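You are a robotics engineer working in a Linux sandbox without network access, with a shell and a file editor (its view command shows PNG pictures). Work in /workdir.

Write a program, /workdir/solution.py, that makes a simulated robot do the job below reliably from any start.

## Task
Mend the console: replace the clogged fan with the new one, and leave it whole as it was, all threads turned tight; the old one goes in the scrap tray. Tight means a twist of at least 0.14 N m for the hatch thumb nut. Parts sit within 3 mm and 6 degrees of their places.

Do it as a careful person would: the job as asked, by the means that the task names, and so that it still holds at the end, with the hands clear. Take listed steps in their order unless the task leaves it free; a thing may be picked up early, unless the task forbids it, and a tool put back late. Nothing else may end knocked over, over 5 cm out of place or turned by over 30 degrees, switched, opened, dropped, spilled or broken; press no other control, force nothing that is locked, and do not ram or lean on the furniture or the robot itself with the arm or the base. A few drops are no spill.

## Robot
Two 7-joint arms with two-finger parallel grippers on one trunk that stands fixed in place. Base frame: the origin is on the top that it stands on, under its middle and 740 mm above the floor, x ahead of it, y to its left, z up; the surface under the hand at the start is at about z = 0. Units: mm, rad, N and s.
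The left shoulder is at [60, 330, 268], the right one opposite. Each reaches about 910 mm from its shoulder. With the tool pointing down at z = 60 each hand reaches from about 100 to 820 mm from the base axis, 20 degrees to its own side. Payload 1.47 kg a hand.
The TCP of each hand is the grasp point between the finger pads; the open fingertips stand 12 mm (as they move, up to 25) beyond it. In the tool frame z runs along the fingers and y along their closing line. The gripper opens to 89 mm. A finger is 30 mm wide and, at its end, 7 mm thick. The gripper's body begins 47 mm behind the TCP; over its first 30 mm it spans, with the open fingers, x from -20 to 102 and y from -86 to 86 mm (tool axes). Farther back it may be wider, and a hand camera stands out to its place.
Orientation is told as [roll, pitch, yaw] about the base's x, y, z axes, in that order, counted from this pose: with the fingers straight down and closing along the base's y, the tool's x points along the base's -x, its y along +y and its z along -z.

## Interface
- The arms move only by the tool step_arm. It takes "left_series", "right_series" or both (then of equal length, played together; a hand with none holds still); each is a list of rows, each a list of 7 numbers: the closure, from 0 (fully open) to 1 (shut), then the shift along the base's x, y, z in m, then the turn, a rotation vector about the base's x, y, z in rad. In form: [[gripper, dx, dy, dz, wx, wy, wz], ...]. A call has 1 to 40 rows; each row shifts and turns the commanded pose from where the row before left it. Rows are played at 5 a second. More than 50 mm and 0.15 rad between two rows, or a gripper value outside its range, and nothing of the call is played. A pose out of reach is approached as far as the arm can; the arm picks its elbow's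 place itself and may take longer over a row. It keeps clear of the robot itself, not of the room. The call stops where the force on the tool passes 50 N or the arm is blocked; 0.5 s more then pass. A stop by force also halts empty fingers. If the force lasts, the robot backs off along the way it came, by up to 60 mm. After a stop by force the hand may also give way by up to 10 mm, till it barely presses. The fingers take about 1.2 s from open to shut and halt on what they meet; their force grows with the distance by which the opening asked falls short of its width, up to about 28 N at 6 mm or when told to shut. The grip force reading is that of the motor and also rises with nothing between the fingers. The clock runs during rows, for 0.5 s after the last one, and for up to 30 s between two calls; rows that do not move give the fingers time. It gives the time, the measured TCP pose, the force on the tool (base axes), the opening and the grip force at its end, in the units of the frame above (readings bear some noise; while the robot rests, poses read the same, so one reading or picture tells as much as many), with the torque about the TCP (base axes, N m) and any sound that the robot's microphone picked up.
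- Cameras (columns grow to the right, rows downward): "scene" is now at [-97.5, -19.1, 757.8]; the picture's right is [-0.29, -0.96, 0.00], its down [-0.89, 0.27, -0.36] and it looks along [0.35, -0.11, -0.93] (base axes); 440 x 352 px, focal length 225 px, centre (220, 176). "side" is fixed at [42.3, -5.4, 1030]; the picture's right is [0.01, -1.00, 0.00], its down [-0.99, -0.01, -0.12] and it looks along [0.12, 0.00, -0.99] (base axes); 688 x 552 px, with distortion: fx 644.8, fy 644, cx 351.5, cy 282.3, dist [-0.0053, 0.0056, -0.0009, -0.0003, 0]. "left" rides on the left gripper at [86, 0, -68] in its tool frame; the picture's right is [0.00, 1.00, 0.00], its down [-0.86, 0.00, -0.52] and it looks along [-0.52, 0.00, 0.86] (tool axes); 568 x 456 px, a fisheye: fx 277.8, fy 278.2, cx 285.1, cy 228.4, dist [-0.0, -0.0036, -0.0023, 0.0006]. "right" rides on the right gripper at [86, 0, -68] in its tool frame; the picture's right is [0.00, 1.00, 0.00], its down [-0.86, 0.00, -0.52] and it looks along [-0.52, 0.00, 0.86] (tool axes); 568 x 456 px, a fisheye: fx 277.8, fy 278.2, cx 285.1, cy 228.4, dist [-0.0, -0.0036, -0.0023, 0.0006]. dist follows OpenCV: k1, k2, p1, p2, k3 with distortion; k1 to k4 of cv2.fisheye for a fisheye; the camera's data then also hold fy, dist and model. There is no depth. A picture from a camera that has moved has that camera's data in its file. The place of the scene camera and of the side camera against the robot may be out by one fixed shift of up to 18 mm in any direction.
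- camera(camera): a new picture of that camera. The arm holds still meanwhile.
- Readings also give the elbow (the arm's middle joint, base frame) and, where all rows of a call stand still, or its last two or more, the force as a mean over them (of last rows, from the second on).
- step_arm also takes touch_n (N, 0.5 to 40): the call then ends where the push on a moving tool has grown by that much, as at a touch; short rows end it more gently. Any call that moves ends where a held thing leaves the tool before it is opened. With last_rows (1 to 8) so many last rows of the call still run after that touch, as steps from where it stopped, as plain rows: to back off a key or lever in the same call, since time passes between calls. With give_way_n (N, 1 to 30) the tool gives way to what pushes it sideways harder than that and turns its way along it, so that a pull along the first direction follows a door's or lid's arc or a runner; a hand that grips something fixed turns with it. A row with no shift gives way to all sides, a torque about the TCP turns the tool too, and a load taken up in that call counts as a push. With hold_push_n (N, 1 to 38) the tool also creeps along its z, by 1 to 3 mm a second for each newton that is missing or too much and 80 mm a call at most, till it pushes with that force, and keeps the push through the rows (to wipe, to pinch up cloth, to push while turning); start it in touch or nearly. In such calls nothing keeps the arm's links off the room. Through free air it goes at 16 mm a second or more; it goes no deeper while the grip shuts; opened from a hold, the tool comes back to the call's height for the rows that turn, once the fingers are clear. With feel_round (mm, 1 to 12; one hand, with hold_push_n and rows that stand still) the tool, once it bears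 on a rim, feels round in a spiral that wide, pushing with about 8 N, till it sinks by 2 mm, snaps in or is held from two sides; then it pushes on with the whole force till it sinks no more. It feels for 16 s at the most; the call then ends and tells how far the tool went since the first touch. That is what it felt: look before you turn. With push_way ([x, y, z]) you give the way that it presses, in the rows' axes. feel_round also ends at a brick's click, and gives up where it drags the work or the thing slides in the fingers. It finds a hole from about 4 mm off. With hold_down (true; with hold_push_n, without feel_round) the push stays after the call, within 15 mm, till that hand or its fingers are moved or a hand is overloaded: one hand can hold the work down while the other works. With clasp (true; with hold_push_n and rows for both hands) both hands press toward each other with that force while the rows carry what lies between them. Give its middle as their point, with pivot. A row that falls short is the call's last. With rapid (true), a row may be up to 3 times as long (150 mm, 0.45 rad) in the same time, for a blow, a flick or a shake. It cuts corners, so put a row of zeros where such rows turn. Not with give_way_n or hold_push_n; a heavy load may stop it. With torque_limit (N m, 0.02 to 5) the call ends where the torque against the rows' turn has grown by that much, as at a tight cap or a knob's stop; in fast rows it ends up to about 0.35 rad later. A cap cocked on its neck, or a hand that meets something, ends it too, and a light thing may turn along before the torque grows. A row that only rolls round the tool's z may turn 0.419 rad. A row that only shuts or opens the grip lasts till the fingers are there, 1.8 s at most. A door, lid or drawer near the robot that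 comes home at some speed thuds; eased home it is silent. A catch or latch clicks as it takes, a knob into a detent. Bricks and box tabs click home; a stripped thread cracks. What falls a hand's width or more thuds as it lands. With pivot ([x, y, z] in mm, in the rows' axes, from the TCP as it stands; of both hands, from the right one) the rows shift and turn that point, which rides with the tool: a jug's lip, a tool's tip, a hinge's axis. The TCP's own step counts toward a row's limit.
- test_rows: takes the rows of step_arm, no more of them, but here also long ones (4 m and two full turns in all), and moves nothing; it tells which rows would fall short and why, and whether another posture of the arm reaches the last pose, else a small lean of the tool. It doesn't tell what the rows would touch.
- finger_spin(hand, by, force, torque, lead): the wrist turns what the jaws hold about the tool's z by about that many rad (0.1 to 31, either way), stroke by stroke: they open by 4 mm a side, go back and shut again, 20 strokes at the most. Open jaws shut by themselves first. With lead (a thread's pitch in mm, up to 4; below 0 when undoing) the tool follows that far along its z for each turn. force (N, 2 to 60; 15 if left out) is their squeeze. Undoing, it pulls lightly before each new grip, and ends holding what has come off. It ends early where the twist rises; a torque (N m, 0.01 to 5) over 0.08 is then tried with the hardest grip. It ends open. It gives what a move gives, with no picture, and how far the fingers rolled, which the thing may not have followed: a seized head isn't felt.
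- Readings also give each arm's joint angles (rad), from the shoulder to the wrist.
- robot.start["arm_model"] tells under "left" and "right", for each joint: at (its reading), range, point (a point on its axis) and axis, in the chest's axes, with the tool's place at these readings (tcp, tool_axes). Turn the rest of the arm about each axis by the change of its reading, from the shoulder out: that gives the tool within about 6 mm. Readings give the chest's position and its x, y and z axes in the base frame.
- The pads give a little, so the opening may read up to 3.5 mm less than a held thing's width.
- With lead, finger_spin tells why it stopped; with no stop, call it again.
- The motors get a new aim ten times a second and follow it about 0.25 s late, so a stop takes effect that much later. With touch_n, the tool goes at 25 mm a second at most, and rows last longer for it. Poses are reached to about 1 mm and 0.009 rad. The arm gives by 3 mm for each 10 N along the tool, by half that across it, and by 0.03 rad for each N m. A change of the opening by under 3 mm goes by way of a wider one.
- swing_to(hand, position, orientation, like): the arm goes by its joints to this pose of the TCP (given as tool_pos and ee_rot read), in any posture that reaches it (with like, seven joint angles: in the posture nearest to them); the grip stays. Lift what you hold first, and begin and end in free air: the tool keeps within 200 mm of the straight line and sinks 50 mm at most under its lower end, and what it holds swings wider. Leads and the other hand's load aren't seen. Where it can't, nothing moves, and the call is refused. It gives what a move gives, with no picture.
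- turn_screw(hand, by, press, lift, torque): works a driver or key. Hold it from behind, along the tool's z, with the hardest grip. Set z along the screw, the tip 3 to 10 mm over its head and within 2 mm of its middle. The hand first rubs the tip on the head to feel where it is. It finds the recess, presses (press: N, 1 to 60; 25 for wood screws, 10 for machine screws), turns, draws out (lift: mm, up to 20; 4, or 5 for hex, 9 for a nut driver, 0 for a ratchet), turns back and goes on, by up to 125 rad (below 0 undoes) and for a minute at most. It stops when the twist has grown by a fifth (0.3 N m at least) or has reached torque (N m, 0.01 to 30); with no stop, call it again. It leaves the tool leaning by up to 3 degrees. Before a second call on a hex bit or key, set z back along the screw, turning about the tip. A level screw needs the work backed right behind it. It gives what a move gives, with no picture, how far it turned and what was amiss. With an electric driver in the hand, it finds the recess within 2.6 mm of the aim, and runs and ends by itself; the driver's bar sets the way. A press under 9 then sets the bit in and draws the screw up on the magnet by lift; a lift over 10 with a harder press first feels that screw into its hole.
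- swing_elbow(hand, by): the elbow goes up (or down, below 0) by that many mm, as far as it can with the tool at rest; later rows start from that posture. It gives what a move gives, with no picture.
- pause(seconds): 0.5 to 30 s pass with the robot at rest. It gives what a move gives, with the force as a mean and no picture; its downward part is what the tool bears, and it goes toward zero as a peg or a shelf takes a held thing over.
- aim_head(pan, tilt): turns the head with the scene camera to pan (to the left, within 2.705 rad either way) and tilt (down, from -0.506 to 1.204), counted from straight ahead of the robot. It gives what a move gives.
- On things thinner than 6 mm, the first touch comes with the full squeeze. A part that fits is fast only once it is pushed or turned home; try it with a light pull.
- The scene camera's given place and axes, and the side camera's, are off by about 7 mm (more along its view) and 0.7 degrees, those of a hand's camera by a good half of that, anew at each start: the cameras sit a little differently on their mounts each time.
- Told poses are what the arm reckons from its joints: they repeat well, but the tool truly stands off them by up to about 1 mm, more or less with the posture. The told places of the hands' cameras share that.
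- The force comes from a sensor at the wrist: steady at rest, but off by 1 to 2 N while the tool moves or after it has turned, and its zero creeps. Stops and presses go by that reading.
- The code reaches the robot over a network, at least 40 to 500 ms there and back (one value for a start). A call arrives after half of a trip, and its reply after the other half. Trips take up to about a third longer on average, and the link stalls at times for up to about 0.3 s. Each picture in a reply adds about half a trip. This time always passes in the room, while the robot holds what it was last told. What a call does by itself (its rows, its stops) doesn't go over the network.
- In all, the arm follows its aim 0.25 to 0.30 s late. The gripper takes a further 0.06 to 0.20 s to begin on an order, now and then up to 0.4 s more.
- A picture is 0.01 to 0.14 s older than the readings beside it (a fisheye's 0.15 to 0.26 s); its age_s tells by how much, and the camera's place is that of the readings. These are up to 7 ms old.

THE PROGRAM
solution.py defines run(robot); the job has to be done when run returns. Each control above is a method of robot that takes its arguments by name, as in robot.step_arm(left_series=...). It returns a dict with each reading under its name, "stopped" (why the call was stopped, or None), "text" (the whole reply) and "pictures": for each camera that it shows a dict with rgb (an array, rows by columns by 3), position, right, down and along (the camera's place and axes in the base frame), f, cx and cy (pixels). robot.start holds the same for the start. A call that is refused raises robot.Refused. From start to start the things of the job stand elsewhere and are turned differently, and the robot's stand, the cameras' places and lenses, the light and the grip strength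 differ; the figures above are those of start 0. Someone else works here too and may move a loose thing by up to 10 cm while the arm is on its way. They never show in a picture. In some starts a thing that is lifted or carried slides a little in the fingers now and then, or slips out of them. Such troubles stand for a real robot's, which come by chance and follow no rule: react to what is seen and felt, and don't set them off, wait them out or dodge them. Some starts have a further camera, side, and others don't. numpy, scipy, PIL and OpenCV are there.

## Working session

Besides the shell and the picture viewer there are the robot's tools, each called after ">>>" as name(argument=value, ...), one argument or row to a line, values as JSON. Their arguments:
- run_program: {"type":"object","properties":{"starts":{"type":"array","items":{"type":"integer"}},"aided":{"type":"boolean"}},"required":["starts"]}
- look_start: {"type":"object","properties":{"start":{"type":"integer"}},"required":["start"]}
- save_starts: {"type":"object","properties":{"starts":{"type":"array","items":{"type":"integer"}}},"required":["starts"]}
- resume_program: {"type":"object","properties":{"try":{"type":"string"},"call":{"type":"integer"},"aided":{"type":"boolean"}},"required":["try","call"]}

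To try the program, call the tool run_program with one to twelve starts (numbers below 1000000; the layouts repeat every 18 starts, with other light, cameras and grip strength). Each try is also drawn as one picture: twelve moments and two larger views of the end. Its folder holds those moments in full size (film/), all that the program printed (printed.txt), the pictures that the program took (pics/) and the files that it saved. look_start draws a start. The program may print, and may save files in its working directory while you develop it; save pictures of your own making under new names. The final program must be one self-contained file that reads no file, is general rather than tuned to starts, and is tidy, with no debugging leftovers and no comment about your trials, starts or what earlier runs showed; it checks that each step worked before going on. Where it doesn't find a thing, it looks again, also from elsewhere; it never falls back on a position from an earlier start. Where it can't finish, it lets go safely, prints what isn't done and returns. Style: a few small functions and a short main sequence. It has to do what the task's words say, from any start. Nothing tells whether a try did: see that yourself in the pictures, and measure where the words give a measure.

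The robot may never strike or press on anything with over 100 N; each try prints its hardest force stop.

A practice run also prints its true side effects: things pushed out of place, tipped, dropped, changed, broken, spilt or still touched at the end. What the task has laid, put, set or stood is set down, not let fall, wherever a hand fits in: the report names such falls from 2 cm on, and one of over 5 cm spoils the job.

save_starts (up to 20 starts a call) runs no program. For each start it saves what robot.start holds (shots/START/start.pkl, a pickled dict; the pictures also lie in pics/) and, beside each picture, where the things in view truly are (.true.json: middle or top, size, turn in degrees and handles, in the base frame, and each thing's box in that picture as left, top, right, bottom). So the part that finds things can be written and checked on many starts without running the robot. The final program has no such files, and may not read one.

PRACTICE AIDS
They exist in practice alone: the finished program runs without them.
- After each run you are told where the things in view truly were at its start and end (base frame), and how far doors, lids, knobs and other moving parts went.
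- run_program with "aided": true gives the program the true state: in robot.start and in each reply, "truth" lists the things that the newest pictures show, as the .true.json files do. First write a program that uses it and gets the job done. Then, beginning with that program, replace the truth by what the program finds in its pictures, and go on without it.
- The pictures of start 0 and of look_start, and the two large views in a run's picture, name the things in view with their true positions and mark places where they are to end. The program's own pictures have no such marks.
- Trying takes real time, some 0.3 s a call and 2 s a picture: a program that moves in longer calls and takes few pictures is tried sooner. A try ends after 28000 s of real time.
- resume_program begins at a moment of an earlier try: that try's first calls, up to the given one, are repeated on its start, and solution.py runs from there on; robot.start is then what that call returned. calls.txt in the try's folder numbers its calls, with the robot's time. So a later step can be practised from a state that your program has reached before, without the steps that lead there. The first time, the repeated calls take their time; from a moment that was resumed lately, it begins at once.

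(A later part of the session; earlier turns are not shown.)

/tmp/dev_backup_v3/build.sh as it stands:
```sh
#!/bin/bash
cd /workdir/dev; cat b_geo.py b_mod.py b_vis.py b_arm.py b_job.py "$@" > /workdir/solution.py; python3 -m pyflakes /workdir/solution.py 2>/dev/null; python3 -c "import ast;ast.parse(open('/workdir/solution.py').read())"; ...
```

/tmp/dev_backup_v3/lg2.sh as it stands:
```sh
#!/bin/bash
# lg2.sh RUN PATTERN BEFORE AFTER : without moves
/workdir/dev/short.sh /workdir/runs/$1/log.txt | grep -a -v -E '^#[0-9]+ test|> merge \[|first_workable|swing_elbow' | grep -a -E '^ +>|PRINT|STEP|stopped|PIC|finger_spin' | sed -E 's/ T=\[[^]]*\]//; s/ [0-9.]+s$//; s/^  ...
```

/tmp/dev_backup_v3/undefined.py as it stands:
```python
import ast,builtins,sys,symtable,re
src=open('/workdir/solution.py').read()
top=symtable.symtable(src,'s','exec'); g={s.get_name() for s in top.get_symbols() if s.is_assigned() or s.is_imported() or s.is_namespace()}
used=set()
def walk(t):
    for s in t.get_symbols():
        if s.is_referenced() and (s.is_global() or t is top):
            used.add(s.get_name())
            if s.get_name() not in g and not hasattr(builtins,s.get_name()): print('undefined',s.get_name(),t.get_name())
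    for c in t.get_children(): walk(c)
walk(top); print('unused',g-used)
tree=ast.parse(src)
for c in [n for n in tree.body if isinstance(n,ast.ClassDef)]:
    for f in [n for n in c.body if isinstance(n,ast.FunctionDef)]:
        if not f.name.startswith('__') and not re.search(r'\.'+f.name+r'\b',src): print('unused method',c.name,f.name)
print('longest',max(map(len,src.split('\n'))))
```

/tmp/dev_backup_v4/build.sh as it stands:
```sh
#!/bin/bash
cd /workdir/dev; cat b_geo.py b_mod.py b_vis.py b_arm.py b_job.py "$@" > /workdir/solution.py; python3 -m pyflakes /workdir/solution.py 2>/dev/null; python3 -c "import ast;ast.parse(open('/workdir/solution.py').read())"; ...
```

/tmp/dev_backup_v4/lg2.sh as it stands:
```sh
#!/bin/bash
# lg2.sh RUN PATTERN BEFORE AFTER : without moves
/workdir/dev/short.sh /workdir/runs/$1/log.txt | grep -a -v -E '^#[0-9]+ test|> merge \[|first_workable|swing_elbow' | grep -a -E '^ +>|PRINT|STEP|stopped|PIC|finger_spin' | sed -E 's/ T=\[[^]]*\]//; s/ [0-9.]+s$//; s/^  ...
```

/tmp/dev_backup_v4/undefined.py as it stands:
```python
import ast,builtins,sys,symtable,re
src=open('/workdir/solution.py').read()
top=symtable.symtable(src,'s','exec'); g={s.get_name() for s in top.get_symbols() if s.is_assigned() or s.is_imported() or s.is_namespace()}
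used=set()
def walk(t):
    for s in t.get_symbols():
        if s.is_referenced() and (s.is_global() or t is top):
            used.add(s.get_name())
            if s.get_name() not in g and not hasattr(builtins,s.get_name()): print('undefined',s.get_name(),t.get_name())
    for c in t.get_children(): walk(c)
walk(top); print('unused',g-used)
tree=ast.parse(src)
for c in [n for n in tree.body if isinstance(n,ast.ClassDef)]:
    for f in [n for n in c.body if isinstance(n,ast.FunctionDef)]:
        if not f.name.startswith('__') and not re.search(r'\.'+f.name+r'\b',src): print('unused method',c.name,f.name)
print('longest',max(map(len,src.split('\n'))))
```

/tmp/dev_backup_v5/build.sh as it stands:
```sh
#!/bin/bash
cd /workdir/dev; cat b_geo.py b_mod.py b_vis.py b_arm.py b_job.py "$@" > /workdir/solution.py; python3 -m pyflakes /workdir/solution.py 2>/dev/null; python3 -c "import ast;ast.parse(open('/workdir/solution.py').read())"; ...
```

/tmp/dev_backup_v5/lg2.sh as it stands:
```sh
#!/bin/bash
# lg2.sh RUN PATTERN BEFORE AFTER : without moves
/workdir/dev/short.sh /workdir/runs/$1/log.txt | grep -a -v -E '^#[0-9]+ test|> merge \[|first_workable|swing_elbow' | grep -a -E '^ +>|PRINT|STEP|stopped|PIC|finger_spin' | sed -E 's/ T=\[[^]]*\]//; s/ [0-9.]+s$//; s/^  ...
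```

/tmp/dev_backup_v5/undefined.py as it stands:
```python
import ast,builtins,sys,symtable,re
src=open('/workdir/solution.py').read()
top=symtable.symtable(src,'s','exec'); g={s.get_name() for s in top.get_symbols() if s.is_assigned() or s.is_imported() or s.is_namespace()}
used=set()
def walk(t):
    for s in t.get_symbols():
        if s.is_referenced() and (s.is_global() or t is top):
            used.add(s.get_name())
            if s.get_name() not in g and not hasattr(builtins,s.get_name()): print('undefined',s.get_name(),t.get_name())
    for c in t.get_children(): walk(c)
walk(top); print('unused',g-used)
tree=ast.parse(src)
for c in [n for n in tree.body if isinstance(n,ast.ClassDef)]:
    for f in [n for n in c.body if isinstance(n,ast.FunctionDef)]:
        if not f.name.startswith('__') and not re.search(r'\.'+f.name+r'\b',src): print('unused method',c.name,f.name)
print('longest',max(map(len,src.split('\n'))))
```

>>> run_program(
  starts=[117,61,67,68],
)

```text
start 117: the program ran to its end; ended at 1416 s after 383 calls; force stops 0; side effects: none; picture: runs/035_start117/film.png
truly, at the start (base frame, mm): new fan middle [182.0, 228.0, 12.0], turned -177.0 degrees; service hatch middle [287.0, -5.0, 83.0], turned -90.0 degrees; hatch thumb nut middle [287.0, 70.0, 85.0], turned -90.0 degrees; hatch thumb nut middle [287.0, -80.0, 85.0], turned -90.0 degrees; scrap tray top [257.0, -275.0, 10.0], turned -90.0 degrees; scrap tray middle [257.0, -275.0, 20.0], turned -90.0 degrees; game console middle [287.0, -35.0, 47.0], turned -90.0 degrees; console leaflet middle [579.0, 27.0, 133.0], turned -81.0 degrees; beige kit board middle [312.0, 10.0, 3.0], turned -90.0 degrees; insulating tape middle [660.0, -310.0, 10.0],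 turned -90.0 degrees; mug middle [630.0, -450.0, 48.0], turned -50.0 degrees
truly, at the end (base frame, mm): new fan middle [287.0, -5.0, 42.0], turned -179.0 degrees; service hatch middle [288.0, -5.0, 83.0], turned -90.0 degrees; hatch thumb nut middle [287.0, 70.0, 85.0], turned -27.0 degrees; hatch thumb nut middle [287.0, -80.0, 85.0], turned 58.0 degrees; clogged fan middle [257.0, -276.0, 18.0], turned -90.0 degrees; scrap tray top [257.0, -275.0, 10.0], turned -90.0 degrees; game console middle [287.0, -35.0, 47.0], turned -90.0 degrees; beige kit board middle [312.0, 10.0, 3.0], turned -90.0 degrees; console leaflet middle [579.0, 27.0, 133.0], turned -81.0 degrees
Trying again: the arm was stopped: stopped in row 1 (left hand): the held thing left the tool; the commanded pose is now the measured one.
The console is mended.

start 61: the program ran to its end; ended at 1322 s after 358 calls; force stops 0; side effects: none; picture: runs/035_start61/film.png
truly, at the start (base frame, mm): new fan middle [199.0, 243.0, 14.0], turned -121.0 degrees; service hatch middle [287.0, -5.0, 83.0], turned -90.0 degrees; hatch thumb nut middle [287.0, 70.0, 85.0], turned -90.0 degrees; hatch thumb nut middle [287.0, -80.0, 85.0], turned -90.0 degrees; scrap tray top [257.0, -275.0, 10.0], turned -90.0 degrees; console leaflet middle [577.0, 131.0, 133.0], turned -81.0 degrees; beige kit board middle [312.0, 10.0, 3.0], turned -90.0 degrees; game console middle [287.0, -35.0, 47.0], turned -90.0 degrees; scrap tray middle [257.0, -275.0, 20.0], turned -90.0 degrees; insulating tape middle [660.0, -310.0, 10.0], turned -90.0 degrees; mug middle [630.0, -450.0, 48.0], turned -50.0 degrees
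truly, at the end (base frame, mm): new fan middle [287.0, -5.0, 42.0], turned -90.0 degrees; service hatch middle [287.0, -5.0, 83.0], turned -90.0 degrees; hatch thumb nut middle [287.0, 70.0, 85.0], turned -32.0 degrees; hatch thumb nut middle [287.0, -80.0, 85.0], turned 61.0 degrees; clogged fan middle [257.0, -275.0, 18.0], turned -90.0 degrees; scrap tray top [257.0, -275.0, 10.0], turned -90.0 degrees; game console middle [287.0, -35.0, 47.0], turned -90.0 degrees; beige kit board middle [312.0, 10.0, 3.0], turned -90.0 degrees; console leaflet middle [577.0, 131.0, 133.0], turned -81.0 degrees
The console is mended.

start 67: the program ran to its end; ended at 1267 s after 344 calls; force stops 0; side effects: none; picture: runs/035_start67/film.png
truly, at the start (base frame, mm): new fan middle [270.0, 218.0, 14.0], turned -13.0 degrees; service hatch middle [287.0, -5.0, 83.0], turned -90.0 degrees; hatch thumb nut middle [287.0, 70.0, 85.0], turned -90.0 degrees; hatch thumb nut middle [287.0, -80.0, 85.0], turned -90.0 degrees; scrap tray top [257.0, -275.0, 10.0], turned -90.0 degrees; console leaflet middle [565.0, 87.0, 133.0], turned -96.0 degrees; game console middle [287.0, -35.0, 47.0], turned -90.0 degrees; scrap tray middle [257.0, -275.0, 20.0], turned -90.0 degrees; beige kit board middle [312.0, 10.0, 3.0], turned -90.0 degrees
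truly, at the end (base frame, mm): new fan middle [286.0, -5.0, 42.0], turned 0.0 degrees; service hatch middle [287.0, -5.0, 83.0], turned -90.0 degrees; hatch thumb nut middle [287.0, 70.0, 85.0], turned -34.0 degrees; hatch thumb nut middle [287.0, -80.0, 85.0], turned 57.0 degrees; clogged fan middle [257.0, -275.0, 18.0], turned -90.0 degrees; scrap tray top [257.0, -275.0, 10.0], turned -90.0 degrees; game console middle [287.0, -35.0, 47.0], turned -90.0 degrees; beige kit board middle [312.0, 10.0, 3.0], turned -90.0 degrees; console leaflet middle [565.0, 87.0, 133.0], turned -96.0 degrees
The console is mended.

start 68: the program ran to its end; ended at 1485 s after 363 calls; force stops 0; side effects: none; picture: runs/035_start68/film.png
truly, at the start (base frame, mm): new fan middle [210.0, 262.0, 14.0], turned -3.0 degrees; service hatch middle [237.0, 45.0, 83.0], turned -90.0 degrees; hatch thumb nut middle [237.0, 120.0, 85.0], turned -90.0 degrees; hatch thumb nut middle [237.0, -30.0, 85.0], turned -90.0 degrees; scrap tray top [207.0, -225.0, 10.0], turned -90.0 degrees; console leaflet middle [509.0, 36.0, 133.0], turned -90.0 degrees; game console middle [237.0, 15.0, 47.0], turned -90.0 degrees; beige kit board middle [262.0, 60.0, 3.0], turned -90.0 degrees; scrap tray middle [207.0, -225.0, 20.0], turned -90.0 degrees; insulating tape middle [610.0, -260.0, 10.0], turned -90.0 degrees
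truly, at the end (base frame, mm): new fan middle [236.0, 46.0, 42.0], turned 0.0 degrees; service hatch middle [236.0, 45.0, 83.0], turned -90.0 degrees; hatch thumb nut middle [236.0, 121.0, 85.0], turned -128.0 degrees; hatch thumb nut middle [236.0, -29.0, 85.0], turned -15.0 degrees; clogged fan middle [207.0, -225.0, 18.0], turned -90.0 degrees; scrap tray top [207.0, -225.0, 10.0], turned -90.0 degrees; game console middle [236.0, 16.0, 47.0], turned -90.0 degrees; console leaflet middle [509.0, 36.0, 133.0], turned -90.0 degrees; beige kit board middle [262.0, 60.0, 3.0], turned -90.0 degrees; scrap tray middle [207.0, -225.0, 20.0], turned -90.0 degrees
The console is mended.
```

```bash
cd /workdir/dev; ./lg2.sh 035_start117 'Trying again' 4 22 190; python3 audit.py 035 | grep 'hold\|notseen\|mergefail\|home xy'; for s in 117 61 67 68; do echo -n "$s: "; grep -ah "finger_spin {'by': 31" ../runs/035_start$s/log.txt | grep -ao 'rose to the torque\|at about [0-9.]* N m\|crack[a-z]*\|strip[a-z]*' | tr '\n' ';'; echo; done; grep -ah "finger_spin {'by': 31" ../runs/033_start*/log.txt | grep -ao 'rose to the torque\|at about [0-9.]* N m\|crack[a-z]*\|strip[a-z]*' | sort | uniq -c
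```

```text
is_home new fan False [-104.5 233.0 -29.8] yaw 1.2 tilt 9.4
plan_grasp [177.1 222.0 32.7] yaw 93.0 tilt 21.7 roll -0.77
#172 confirm new fan 0.96 moved [0.2 0.2] 
#178 l 16r c1.00 d=[204.8,82.3,-5.7]  p=[177.6,221.6,60.8] r=[-0.18,-0.339,1.656] F=[-0.3,0.2,-0.1] w=0.0 | stopped in row 1: the held thing left the tool
PRINT Trying again: the arm was stopped: stopped in row 1: the held thing left the tool
#182 sight console 0.89 [287.1 -5.1 6.1] yaw 0.1 tilt 0.1
#184 sight console 0.85 [287.3 -5.0 6.1] yaw 0.1 tilt 0.1
locate console [287.2 -5.1 6.1] yaw 0.1 tilt 0.0 
#186 sight new fan 0.93 [178.2 228.7 3.9] yaw -0.7 tilt 8.8
#188 sight new fan 0.95 [178.2 228.8 3.4] yaw -0.8 tilt 8.6
locate new fan [178.2 228.6 3.8] yaw -0.7 tilt 8.7 
is_home new fan False [-108.5 233.9 -30.3] yaw -0.8 tilt 8.7
plan_grasp [173.8 222.9 32.2] yaw 90.8 tilt 21.8 roll -0.80
#191 confirm new fan 0.97 moved [-0.3  0.7] 
#198 l 12r c1.00 d=[-0.4,0.4,-28.1] {'touch_n': 4} p=[382.6,303.9,44.2] r=[-0.004,-0.351,1.574] F=[-0.3,0.2,1.1] w=50.1 | stopped in row 7: touch
#202 sight new fan 0.98 [382.5 309.7 6.1] yaw 0.1 tilt 0.3
#204 sight new fan 0.97 [382.5 309.8 5.7] yaw 0.3 tilt 0.3
locate new fan [382.7 309.7 6.3] yaw 0.2 tilt 0.0 
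plan_grasp [382.7 309.7 30.9] yaw 90.2 tilt 0.0 roll -1.50
#207 confirm new fan 0.98 moved [-0.  0.] 
#214 best_of 0.68
measure_hold [-1.4 -0.0 -24.1] yaw -90.2 tilt 0.0 
confirm console 0.97 moved [-0.1  0.1] 
line_up [287.1 -4.9 34.1] yaw 0.1 tilt 0.0
#215 l 19r c1.00 d=[-0.5,1.1,-45.9] {'touch_n': 4} p=[286.5,-4.4,68.3] r=[0.0,0.003,1.573] F=[-0.1,-1.2,-0.7] w=50.1 | stopped in row 16: touch
#220 sight new fan 0.73 [287.5 -4.6 34.4] yaw 0.5 tilt 1.1
#222 sight new fan 0.82 [287.2 -4.8 33.9] yaw 1.0 tilt 0.8
-home xy air duct                          n=  4 med -0.10  worst -0.20(61) -0.10(117) -0.10(67)
-home xy clogged fan                       n=  8 med -0.54  worst -1.94(117) -1.82(117) -0.94(67)
-home xy dust filter                       n=  4 med -0.42  worst -0.50(117) -0.50(68) -0.42(61)
-home xy hatch                             n=  4 med -0.45  worst -1.02(117) -0.58(67) -0.45(61)
-home xy new fan                           n=  4 med -0.30  worst -0.50(117) -0.50(68) -0.30(67)
-home xy thumb nut                         n=  8 med -0.82  worst -1.14(61) -0.99(117) -0.92(67)
hold air duct                              n=  4 med 0.95  worst 0.94(117) 0.95(61) 0.95(67)
hold clogged fan                           n=  4 med 0.82  worst 0.79(117) 0.79(67) 0.82(61)
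hold dust filter                           n=  4 med 0.98  worst 0.94(61) 0.96(117) 0.98(67)
hold hatch                                 n=  4 med 0.97  worst 0.87(117) 0.96(67) 0.97(68)
hold new fan                               n=  4 med 0.78  worst 0.68(117) 0.72(67) 0.78(68)
hold thumb nut                             n=  8 med 0.90  worst 0.66(117) 0.89(117) 0.89(61)
notseen board (survey)                     n=  1 med 0.00  worst 0.00(117)
notseen hatch (survey)                     n=  1 med 0.00  worst 0.00(117)
notseen scrap tray (survey)                n=  6 med 0.00  worst 0.00(117) 0.00(61) 0.00(67)
117: rose to the torque;rose to the torque;rose to the torque;rose to the torque;
61: rose to the torque;rose to the torque;rose to the torque;rose to the torque;
67: rose to the torque;rose to the torque;rose to the torque;rose to the torque;
68: rose to the torque;rose to the torque;rose to the torque;rose to the torque;
      2 at about 0.28 N m
      1 at about 0.29 N m
     41 rose to the torque
```

```bash
cd /workdir/dev; ./build.sh; python3 undefined.py; grep -n 'open(\|truth\|pickle\|json\|log(\|time\.\|import ' /workdir/solution.py | grep -v 'np.log'; echo; grep -n '#' /workdir/solution.py | cut -c1-160; head -5 ../runs/035_start117/calls.txt | cut -c1-200; grep -a finger_spin ../runs/035_start117/calls.txt | tail -2 | cut -c1-300; ls ../runs/035_start117
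```

```text
1140 /workdir/solution.py
unused {'run'}
longest 120
6:import re
7:from contextlib import suppress
8:from copy import copy
9:from dataclasses import dataclass
10:from itertools import chain, cycle, islice, product
12:import cv2
13:import numpy as np
14:from numpy.linalg import inv, norm
15:from scipy.optimize import least_squares
16:from scipy.spatial.transform import Rotation
17:from scipy.stats import gmean

20:# ---------------------------------------------------------------- poses
76:# ---------------------------------------------------------------- the things
80:# The step in log colour that is expected from an outline's inside to its outside.
84:# An edge counts while the cosine between the normal of its face and the way to the camera is in its range.
93:    blocks: list             # its shape from above: (half sizes, centre, height), later ones in place of earlier ones
94:    period: float            # the turn after which it looks the same
95:    width: float = 0         # between the fingers, which close along its y
96:    grip_height: float = 0   # of the TCP over its underside
97:    support: "Thing" = None  # what it belongs on,
98:    seat: np.ndarray = None  # its place there,
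99:    lead_in: float = 0       # and how far over that place it meets its pins or studs
100:    tint: tuple = None       # points on its top, and weights under which their log colour is over 1
101:    pose: np.ndarray = None  # where it was last seen or put
102:    toppled: float = 0       # how far a nut is tilted in that pose
103:    last_seen: tuple = None  # where a nut was before it was taken, and views of the scene then
105:    lost: bool = False       # it fell, or is not where it was
233:    foot["face"] = 0.8 * foot["face"] - (0, 0, 0.6)  # the head hides it from above
287:# ---------------------------------------------------------------- seeing
290:BLEED = 0.6  # how far (px) an overexposed face spreads over its edge
291:TILE = 40  # a nut looks much the same all over a square this wide
292:# How far a fit may move a pose: along and about its x, y and z.
380:        power = np.where(is_hue, 1, GAMMA)[:, None, None]  # brightness is blurred as linear light, hue as it is stored
523:# ---------------------------------------------------------------- moving
525:TRAVEL_Z = 135.0     # what hangs from a TCP this high passes over the console
528:NEAREST = 235.0      # an upright hand comes no closer to the foot of its arm
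530:# The undersides of the gripper's body, of its camera and of the box opposite, and the wrist.
572:            if abs(yaw) > 0.1:  # go round the way that ends in the middle of the wrist's range
639:# ---------------------------------------------------------------- knowing where things are
641:FAINT, CLEAR = 0.5, 0.68  # the scores from which a sighting counts: where it is expected, and elsewhere
642:LIKELY, SURE = 0.45, 0.6  # the ratings from which a lost nut is worth a grasp, and from which its attitude is sure
643:CHANGE = 0.05  # the least difference that a nut makes between two overviews
644:LEVELS = (5, 30, 55, 76)  # heights at which a part may come to lie
707:        if thing.is_nut:  # too small to be told from other things in one view
784:        change[norm(points[:, :2] - was_at[:2, 3], axis=1) < 22] /= 4  # its old place differs in any case
859:# ---------------------------------------------------------------- handling parts
861:# How a hand may stand to a part: its lean, and a skew that the closing fingers will take out.
863:MARGINS = (25, 12, 6)  # left free round a part that is set down
864:TIPPING = (-0.35, 1.1)  # the leans between which a toppled nut is tipped
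865:START_ROLL = 1.5   # leaves the wrist room for its strokes on a nut
866:THREAD = 6.5       # how far over its seat a nut meets its thread
911:    bench.failed_grasps.append(grasp)  # until it has worked
1005:    along_fingers = 0.02 if part.is_nut else 5  # a nut is too small to tell this from a slide
1067:    elif part:  # it fell somewhere on the way
1108:    if tilt_of(bench.hold) > 0.02:  # taken at a slant: set it down where it can be taken squarely
1 7.1 s step_arm
2 8.5 s swing_elbow
3 10.1 s swing_to
4 15.9 s step_arm
5 16.1 s camera
364 1365.8 s finger_spin
366 1382.2 s finger_spin
calls.txt
film
film.png
log.txt
meta.jsonl
pics
printed.txt
solution.py
```

>>> run_program(
  starts=[300,301,302,303,304,305,306,307,308,309,310,311],
)

```text
start 300: the program ran to its end; ended at 1313 s after 337 calls; force stops 0; side effects: none; picture: runs/036_start300/film.png
truly, at the start (base frame, mm): new fan middle [305.0, 318.0, 14.0], turned 70.0 degrees; service hatch middle [287.0, 95.0, 83.0], turned -90.0 degrees; hatch thumb nut middle [287.0, 170.0, 85.0], turned -90.0 degrees; hatch thumb nut middle [287.0, 20.0, 85.0], turned -90.0 degrees; scrap tray top [257.0, -175.0, 10.0], turned -90.0 degrees; console leaflet middle [597.0, 118.0, 133.0], turned -90.0 degrees; game console middle [287.0, 65.0, 47.0], turned -90.0 degrees; beige kit board middle [312.0, 110.0, 3.0], turned -90.0 degrees; scrap tray middle [257.0, -175.0, 20.0], turned -90.0 degrees; insulating tape middle [660.0, -210.0, 10.0], turned -90.0 degrees; mug middle [630.0, -350.0, 48.0], turned -50.0 degrees
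truly, at the end (base frame, mm): new fan middle [287.0, 95.0, 42.0], turned 90.0 degrees; service hatch middle [287.0, 95.0, 83.0], turned -90.0 degrees; hatch thumb nut middle [287.0, 170.0, 85.0], turned 56.0 degrees; hatch thumb nut middle [287.0, 20.0, 85.0], turned -111.0 degrees; clogged fan middle [257.0, -176.0, 18.0], turned -90.0 degrees; scrap tray top [257.0, -175.0, 10.0], turned -90.0 degrees; game console middle [287.0, 65.0, 47.0], turned -90.0 degrees; beige kit board middle [312.0, 110.0, 3.0], turned -90.0 degrees; console leaflet middle [597.0, 118.0, 133.0], turned -90.0 degrees; scrap tray middle [257.0, -175.0, 20.0], turned -90.0 degrees
The console is mended.

start 301: the program ran to its end; ended at 1366 s after 341 calls; force stops 0; side effects: none; picture: runs/036_start301/film.png
truly, at the start (base frame, mm): new fan middle [270.0, 218.0, 14.0], turned -13.0 degrees; service hatch middle [287.0, -5.0, 83.0], turned -90.0 degrees; hatch thumb nut middle [287.0, 70.0, 85.0], turned -90.0 degrees; hatch thumb nut middle [287.0, -80.0, 85.0], turned -90.0 degrees; scrap tray top [257.0, -275.0, 10.0], turned -90.0 degrees; console leaflet middle [565.0, 87.0, 133.0], turned -96.0 degrees; scrap tray middle [257.0, -275.0, 20.0], turned -90.0 degrees; game console middle [287.0, -35.0, 47.0], turned -90.0 degrees; beige kit board middle [312.0, 10.0, 3.0], turned -90.0 degrees; insulating tape middle [660.0, -310.0, 10.0], turned -90.0 degrees; mug middle [630.0, -450.0, 48.0], turned -50.0 degrees
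truly, at the end (base frame, mm): new fan middle [287.0, -5.0, 42.0], turned 0.0 degrees; service hatch middle [287.0, -5.0, 83.0], turned -90.0 degrees; hatch thumb nut middle [287.0, 70.0, 85.0], turned 24.0 degrees; hatch thumb nut middle [287.0, -80.0, 85.0], turned 48.0 degrees; clogged fan middle [257.0, -275.0, 18.0], turned -90.0 degrees; scrap tray top [257.0, -275.0, 10.0], turned -90.0 degrees; game console middle [287.0, -35.0, 47.0], turned -90.0 degrees; beige kit board middle [312.0, 10.0, 3.0], turned -90.0 degrees; console leaflet middle [565.0, 87.0, 133.0], turned -96.0 degrees
The console is mended.

start 302: the program ran to its end; ended at 1355 s after 364 calls; force stops 0; side effects: none; picture: runs/036_start302/film.png
truly, at the start (base frame, mm): new fan middle [210.0, 262.0, 14.0], turned -3.0 degrees; service hatch middle [237.0, 45.0, 83.0], turned -90.0 degrees; hatch thumb nut middle [237.0, 120.0, 85.0], turned -90.0 degrees; hatch thumb nut middle [237.0, -30.0, 85.0], turned -90.0 degrees; scrap tray top [207.0, -225.0, 10.0], turned -90.0 degrees; console leaflet middle [509.0, 36.0, 133.0], turned -90.0 degrees; game console middle [237.0, 15.0, 47.0], turned -90.0 degrees; beige kit board middle [262.0, 60.0, 3.0], turned -90.0 degrees; scrap tray middle [207.0, -225.0, 20.0], turned -90.0 degrees; insulating tape middle [610.0, -260.0, 10.0], turned -90.0 degrees; mug middle [580.0, -400.0, 48.0], turned -50.0 degrees
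truly, at the end (base frame, mm): new fan middle [237.0, 45.0, 42.0], turned 0.0 degrees; service hatch middle [238.0, 44.0, 83.0], turned -90.0 degrees; hatch thumb nut middle [237.0, 120.0, 85.0], turned 42.0 degrees; hatch thumb nut middle [237.0, -30.0, 85.0], turned 57.0 degrees; clogged fan middle [207.0, -225.0, 18.0], turned -90.0 degrees; scrap tray top [207.0, -225.0, 10.0], turned -90.0 degrees; game console middle [237.0, 15.0, 47.0], turned -90.0 degrees; console leaflet middle [509.0, 36.0, 133.0], turned -90.0 degrees; beige kit board middle [262.0, 60.0, 3.0], turned -90.0 degrees; scrap tray middle [207.0, -225.0, 20.0], turned -90.0 degrees
Trying again: the fingers did not close on the new fan.
The console is mended.

start 303: the program ran to its end; ended at 1439 s after 377 calls; force stops 0; side effects: none; picture: runs/036_start303/film.png
truly, at the start (base frame, mm): new fan middle [147.0, 224.0, 14.0], turned 177.0 degrees; service hatch middle [237.0, 45.0, 83.0], turned -90.0 degrees; hatch thumb nut middle [237.0, 120.0, 85.0], turned -90.0 degrees; hatch thumb nut middle [237.0, -30.0, 85.0], turned -90.0 degrees; scrap tray top [207.0, -225.0, 10.0], turned -90.0 degrees; console leaflet middle [540.0, 169.0, 133.0], turned -97.0 degrees; beige kit board middle [262.0, 60.0, 3.0], turned -90.0 degrees; game console middle [237.0, 15.0, 47.0], turned -90.0 degrees; scrap tray middle [207.0, -225.0, 20.0], turned -90.0 degrees; insulating tape middle [610.0, -260.0, 10.0], turned -90.0 degrees
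truly, at the end (base frame, mm): new fan middle [237.0, 45.0, 42.0], turned 180.0 degrees; service hatch middle [237.0, 46.0, 83.0], turned -91.0 degrees; hatch thumb nut middle [237.0, 120.0, 85.0], turned -103.0 degrees; hatch thumb nut middle [237.0, -30.0, 85.0], turned 55.0 degrees; clogged fan middle [206.0, -225.0, 18.0], turned -90.0 degrees; scrap tray top [207.0, -225.0, 10.0], turned -90.0 degrees; game console middle [237.0, 15.0, 47.0], turned -90.0 degrees; beige kit board middle [262.0, 60.0, 3.0], turned -90.0 degrees; console leaflet middle [540.0, 169.0, 133.0], turned -97.0 degrees; scrap tray middle [207.0, -225.0, 20.0], turned -90.0 degrees
Trying again: the hatch did not come up.
The console is mended.

start 304: the program ran to its end; ended at 1455 s after 346 calls; force stops 0; side effects: none; picture: runs/036_start304/film.png
truly, at the start (base frame, mm): new fan middle [282.0, 195.0, 14.0], turned -112.0 degrees; service hatch middle [237.0, 45.0, 83.0], turned -90.0 degrees; hatch thumb nut middle [237.0, 120.0, 85.0], turned -90.0 degrees; hatch thumb nut middle [237.0, -30.0, 85.0], turned -90.0 degrees; scrap tray top [207.0, -225.0, 10.0], turned -90.0 degrees; console leaflet middle [541.0, 32.0, 133.0], turned -98.0 degrees; game console middle [237.0, 15.0, 47.0], turned -90.0 degrees; beige kit board middle [262.0, 60.0, 3.0], turned -90.0 degrees; scrap tray middle [207.0, -225.0, 20.0], turned -90.0 degrees; insulating tape middle [610.0, -260.0, 10.0], turned -90.0 degrees; mug middle [580.0, -400.0, 48.0], turned -50.0 degrees
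truly, at the end (base frame, mm): new fan middle [236.0, 47.0, 42.0], turned -90.0 degrees; service hatch middle [236.0, 46.0, 83.0], turned -91.0 degrees; hatch thumb nut middle [236.0, 122.0, 85.0], turned -82.0 degrees; hatch thumb nut middle [236.0, -28.0, 85.0], turned 52.0 degrees; clogged fan middle [208.0, -225.0, 18.0], turned -90.0 degrees; scrap tray top [207.0, -225.0, 10.0], turned -90.0 degrees; game console middle [236.0, 17.0, 47.0], turned -90.0 degrees; beige kit board middle [262.0, 60.0, 3.0], turned -90.0 degrees; console leaflet middle [541.0, 32.0, 133.0], turned -98.0 degrees; scrap tray middle [207.0, -225.0, 20.0], turned -90.0 degrees
The console is mended.

start 305: the program ran to its end; ended at 1357 s after 345 calls; force stops 0; side effects: none; picture: runs/036_start305/film.png
truly, at the start (base frame, mm): new fan middle [252.0, 189.0, 14.0], turned 17.0 degrees; service hatch middle [237.0, 45.0, 83.0], turned -90.0 degrees; hatch thumb nut middle [237.0, 120.0, 85.0], turned -90.0 degrees; hatch thumb nut middle [237.0, -30.0, 85.0], turned -90.0 degrees; scrap tray top [207.0, -225.0, 10.0], turned -90.0 degrees; console leaflet middle [533.0, 147.0, 133.0], turned -98.0 degrees; insulating tape middle [610.0, -260.0, 10.0], turned -90.0 degrees; game console middle [237.0, 15.0, 47.0], turned -90.0 degrees; scrap tray middle [207.0, -225.0, 20.0], turned -90.0 degrees; mug middle [580.0, -400.0, 48.0], turned -50.0 degrees; beige kit board middle [262.0, 60.0, 3.0], turned -90.0 degrees
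truly, at the end (base frame, mm): new fan middle [237.0, 45.0, 42.0], turned 0.0 degrees; service hatch middle [237.0, 44.0, 83.0], turned -90.0 degrees; hatch thumb nut middle [237.0, 120.0, 85.0], turned 39.0 degrees; hatch thumb nut middle [237.0, -30.0, 85.0], turned 48.0 degrees; clogged fan middle [207.0, -225.0, 18.0], turned -90.0 degrees; scrap tray top [207.0, -225.0, 10.0], turned -90.0 degrees; game console middle [237.0, 15.0, 47.0], turned -90.0 degrees; beige kit board middle [262.0, 60.0, 3.0], turned -90.0 degrees; console leaflet middle [533.0, 147.0, 133.0], turned -98.0 degrees; scrap tray middle [207.0, -225.0, 20.0], turned -90.0 degrees
The console is mended.

start 306: the program ran to its end; ended at 1406 s after 368 calls; force stops 0; side effects: none; picture: runs/036_start306/film.png
truly, at the start (base frame, mm): new fan middle [123.0, 210.0, 11.0], turned -8.0 degrees; service hatch middle [237.0, 45.0, 83.0], turned -90.0 degrees; hatch thumb nut middle [237.0, 120.0, 85.0], turned -90.0 degrees; hatch thumb nut middle [237.0, -30.0, 85.0], turned -90.0 degrees; scrap tray top [207.0, -225.0, 10.0], turned -90.0 degrees; console leaflet middle [524.0, 101.0, 133.0], turned -94.0 degrees; insulating tape middle [610.0, -260.0, 10.0], turned -90.0 degrees; game console middle [237.0, 15.0, 47.0], turned -90.0 degrees; beige kit board middle [262.0, 60.0, 3.0], turned -90.0 degrees; scrap tray middle [207.0, -225.0, 20.0], turned -90.0 degrees; mug middle [580.0, -400.0, 48.0], turned -50.0 degrees
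truly, at the end (base frame, mm): new fan middle [236.0, 45.0, 42.0], turned 0.0 degrees; service hatch middle [236.0, 44.0, 83.0], turned -90.0 degrees; hatch thumb nut middle [237.0, 120.0, 85.0], turned 57.0 degrees; hatch thumb nut middle [237.0, -30.0, 85.0], turned 55.0 degrees; clogged fan middle [207.0, -225.0, 18.0], turned -90.0 degrees; scrap tray top [207.0, -225.0, 10.0], turned -90.0 degrees; game console middle [237.0, 15.0, 47.0], turned -90.0 degrees; console leaflet middle [524.0, 101.0, 133.0], turned -94.0 degrees; beige kit board middle [262.0, 60.0, 3.0], turned -90.0 degrees; scrap tray middle [207.0, -225.0, 20.0], turned -90.0 degrees
The console is mended.

start 307: the program ran to its end; ended at 1457 s after 397 calls; force stops 0; side effects: none; picture: runs/036_start307/film.png
truly, at the start (base frame, mm): new fan middle [182.0, 248.0, 12.0], turned 160.0 degrees; service hatch middle [287.0, 95.0, 83.0], turned -90.0 degrees; hatch thumb nut middle [287.0, 170.0, 85.0], turned -90.0 degrees; hatch thumb nut middle [287.0, 20.0, 85.0], turned -90.0 degrees; scrap tray top [257.0, -175.0, 10.0], turned -90.0 degrees; console leaflet middle [571.0, 190.0, 133.0], turned -92.0 degrees; game console middle [287.0, 65.0, 47.0], turned -90.0 degrees; beige kit board middle [312.0, 110.0, 3.0], turned -90.0 degrees; scrap tray middle [257.0, -175.0, 20.0], turned -90.0 degrees; insulating tape middle [660.0, -210.0, 10.0], turned -90.0 degrees
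truly, at the end (base frame, mm): new fan middle [286.0, 95.0, 42.0], turned 180.0 degrees; service hatch middle [287.0, 95.0, 83.0], turned -90.0 degrees; hatch thumb nut middle [287.0, 170.0, 85.0], turned 59.0 degrees; hatch thumb nut middle [287.0, 20.0, 85.0], turned 6.0 degrees; clogged fan middle [257.0, -176.0, 18.0], turned -90.0 degrees; scrap tray top [257.0, -175.0, 10.0], turned -90.0 degrees; game console middle [287.0, 65.0, 47.0], turned -90.0 degrees; beige kit board middle [312.0, 110.0, 3.0], turned -90.0 degrees; console leaflet middle [571.0, 190.0, 133.0], turned -92.0 degrees; scrap tray middle [257.0, -175.0, 20.0], turned -90.0 degrees
Trying again: the arm was stopped: stopped in row 8 (left hand): the held thing left the tool; the commanded pose is now the measured one.
Trying again: the arm was stopped: stopped in row 8 (left hand): the held thing left the tool; the commanded pose is now the measured one.
The console is mended.

start 308: the program ran to its end; ended at 3302 s after 341 calls; force stops 0; side effects: none; picture: runs/036_start308/film.png
truly, at the start (base frame, mm): new fan middle [215.0, 225.0, 14.0], turned -34.0 degrees; service hatch middle [287.0, -5.0, 83.0], turned -90.0 degrees; hatch thumb nut middle [287.0, 70.0, 85.0], turned -90.0 degrees; hatch thumb nut middle [287.0, -80.0, 85.0], turned -90.0 degrees; scrap tray top [257.0, -275.0, 10.0], turned -90.0 degrees; console leaflet middle [570.0, -13.0, 133.0], turned -87.0 degrees; game console middle [287.0, -35.0, 47.0], turned -90.0 degrees; scrap tray middle [257.0, -275.0, 20.0], turned -90.0 degrees; beige kit board middle [312.0, 10.0, 3.0], turned -90.0 degrees; insulating tape middle [660.0, -310.0, 10.0], turned -90.0 degrees; mug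 middle [630.0, -450.0, 48.0], turned -50.0 degrees
truly, at the end (base frame, mm): new fan middle [215.0, 225.0, 14.0], turned -34.0 degrees; dust filter middle [288.0, -57.0, 49.0], turned -80.0 degrees; service hatch middle [342.0, 209.0, 16.0], turned -90.0 degrees; orange air duct middle [287.0, -5.0, 57.0], turned -90.0 degrees; hatch thumb nut middle [341.0, -132.0, 83.0], turned 0.0 degrees; hatch thumb nut middle [291.0, -131.0, 83.0], turned 90.0 degrees; clogged fan middle [287.0, -5.0, 42.0], turned -90.0 degrees; scrap tray top [257.0, -275.0, 10.0], turned -90.0 degrees; beige kit board middle [312.0, 10.0, 3.0], turned -90.0 degrees; game console middle [287.0, -35.0, 47.0], turned -90.0 degrees; console leaflet middle [570.0, -13.0, 133.0], turned -87.0 degrees
Trying again: the arm was stopped: stopped in row 5 (left hand): the held thing left the tool; the commanded pose is now the measured one.
Trying again: the dust filter could not be made out clearly.
Trying again: the dust filter could not be made out clearly.
Trying again: the dust filter is no longer where it was.
Trying again: the dust filter could not be made out clearly.
Trying again: the dust filter could not be made out clearly.
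Trying again: the dust filter could not be made out clearly.
Stopped, as it went wrong too often. Not done: take off the dust filter; take off the air duct; put the clogged fan in its place; put the new fan in its place; put the air duct in its place; put the dust filter in its place; put the hatch in its place; put the thumb nut in its place; put the thumb nut in its place; see that the clogged fan is still in the tray.

start 309: the program ran to its end; ended at 1481 s after 377 calls; force stops 0; side effects: none; picture: runs/036_start309/film.png
truly, at the start (base frame, mm): new fan middle [66.0, 197.0, 8.0], turned -161.0 degrees; service hatch middle [237.0, 45.0, 83.0], turned -90.0 degrees; hatch thumb nut middle [237.0, 120.0, 85.0], turned -90.0 degrees; hatch thumb nut middle [237.0, -30.0, 85.0], turned -90.0 degrees; scrap tray top [207.0, -225.0, 10.0], turned -90.0 degrees; console leaflet middle [537.0, 7.0, 133.0], turned -95.0 degrees; game console middle [237.0, 15.0, 47.0], turned -90.0 degrees; beige kit board middle [262.0, 60.0, 3.0], turned -90.0 degrees; scrap tray middle [207.0, -225.0, 20.0], turned -90.0 degrees; insulating tape middle [610.0, -260.0, 10.0], turned -90.0 degrees
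truly, at the end (base frame, mm): new fan middle [237.0, 45.0, 42.0], turned 180.0 degrees; service hatch middle [237.0, 45.0, 83.0], turned -90.0 degrees; hatch thumb nut middle [237.0, 120.0, 85.0], turned -37.0 degrees; hatch thumb nut middle [237.0, -30.0, 85.0], turned 67.0 degrees; clogged fan middle [207.0, -226.0, 18.0], turned -90.0 degrees; scrap tray top [207.0, -225.0, 10.0], turned -90.0 degrees; game console middle [237.0, 15.0, 47.0], turned -90.0 degrees; beige kit board middle [262.0, 60.0, 3.0], turned -90.0 degrees; console leaflet middle [537.0, 7.0, 133.0], turned -95.0 degrees; scrap tray middle [207.0, -225.0, 20.0], turned -90.0 degrees
Trying again: the fingers did not get down to the air duct.
The console is mended.

start 310: the program ran to its end; ended at 1554 s after 417 calls; force stops 0; side effects: none; picture: runs/036_start310/film.png
truly, at the start (base frame, mm): new fan middle [222.0, 192.0, 14.0], turned -61.0 degrees; service hatch middle [287.0, 45.0, 83.0], turned -90.0 degrees; hatch thumb nut middle [287.0, 120.0, 85.0], turned -90.0 degrees; hatch thumb nut middle [287.0, -30.0, 85.0], turned -90.0 degrees; scrap tray top [257.0, -225.0, 10.0], turned -90.0 degrees; game console middle [287.0, 15.0, 47.0], turned -90.0 degrees; console leaflet middle [583.0, 130.0, 133.0], turned -93.0 degrees; beige kit board middle [312.0, 60.0, 3.0], turned -90.0 degrees; scrap tray middle [257.0, -225.0, 20.0], turned -90.0 degrees
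truly, at the end (base frame, mm): new fan middle [285.0, 45.0, 42.0], turned -89.0 degrees; service hatch middle [285.0, 45.0, 83.0], turned -89.0 degrees; hatch thumb nut middle [284.0, 121.0, 85.0], turned -106.0 degrees; hatch thumb nut middle [286.0, -29.0, 85.0], turned -102.0 degrees; clogged fan middle [257.0, -226.0, 18.0], turned -90.0 degrees; scrap tray top [257.0, -225.0, 10.0], turned -90.0 degrees; game console middle [285.0, 16.0, 47.0], turned -89.0 degrees; beige kit board middle [312.0, 60.0, 3.0], turned -90.0 degrees; console leaflet middle [583.0, 130.0, 133.0], turned -93.0 degrees; scrap tray middle [257.0, -225.0, 20.0], turned -90.0 degrees
Trying again: the hatch did not come up.
Trying again: the air duct sits badly in the fingers.
Trying again: the arm was stopped: stopped in row 7 (left hand): the held thing left the tool; the commanded pose is now the measured one.
The console is mended.

start 311: the program ran to its end; ended at 1474 s after 374 calls; force stops 0; side effects: none; picture: runs/036_start311/film.png
truly, at the start (base frame, mm): new fan middle [259.0, 246.0, 14.0], turned -171.0 degrees; service hatch middle [287.0, -5.0, 83.0], turned -90.0 degrees; hatch thumb nut middle [287.0, 70.0, 85.0], turned -90.0 degrees; hatch thumb nut middle [287.0, -80.0, 85.0], turned -90.0 degrees; scrap tray top [257.0, -275.0, 10.0], turned -90.0 degrees; game console middle [287.0, -35.0, 47.0], turned -90.0 degrees; console leaflet middle [555.0, -43.0, 133.0], turned -87.0 degrees; scrap tray middle [257.0, -275.0, 20.0], turned -90.0 degrees; beige kit board middle [312.0, 10.0, 3.0], turned -90.0 degrees
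truly, at the end (base frame, mm): new fan middle [287.0, -5.0, 42.0], turned 180.0 degrees; service hatch middle [286.0, -5.0, 83.0], turned -90.0 degrees; hatch thumb nut middle [287.0, 71.0, 85.0], turned -50.0 degrees; hatch thumb nut middle [287.0, -79.0, 85.0], turned 25.0 degrees; clogged fan middle [258.0, -276.0, 18.0], turned -90.0 degrees; scrap tray top [257.0, -275.0, 10.0], turned -90.0 degrees; game console middle [287.0, -34.0, 47.0], turned -90.0 degrees; beige kit board middle [312.0, 10.0, 3.0], turned -90.0 degrees; console leaflet middle [555.0, -43.0, 133.0], turned -87.0 degrees
Trying again: the new fan is no longer where it was.
The console is mended.
```

```bash
cd /workdir; cmp solution.py runs/036_start300/solution.py && echo same; ls runs/036_start308; ls runs/036_start308/pics | tail -30; cat runs/036_start308/printed.txt
```

```text
same
calls.txt
film
film.png
pics
printed.txt
solution.py
357_left.json
357_left.png
359_left.json
359_left.png
361_left.json
361_left.png
363_left.json
363_left.png
365_left.json
365_left.png
368_left.json
368_left.png
370_left.json
370_left.png
372_left.json
372_left.png
375_left.json
375_left.png
377_left.json
377_left.png
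379_left.json
379_left.png
382_left.json
382_left.png
385_left.json
385_left.png
387_left.json
387_left.png
390_left.json
390_left.png
Trying again: the arm was stopped: stopped in row 5 (left hand): the held thing left the tool; the commanded pose is now the measured one.
Trying again: the dust filter could not be made out clearly.
Trying again: the dust filter could not be made out clearly.
Trying again: the dust filter is no longer where it was.
Trying again: the dust filter could not be made out clearly.
Trying again: the dust filter could not be made out clearly.
Trying again: the dust filter could not be made out clearly.
Stopped, as it went wrong too often. Not done: take off the dust filter; take off the air duct; put the clogged fan in its place; put the new fan in its place; put the air duct in its place; put the dust filter in its place; put the hatch in its place; put the thumb nut in its place; put the thumb nut in its place; see that the clogged fan is still in the tray.
```

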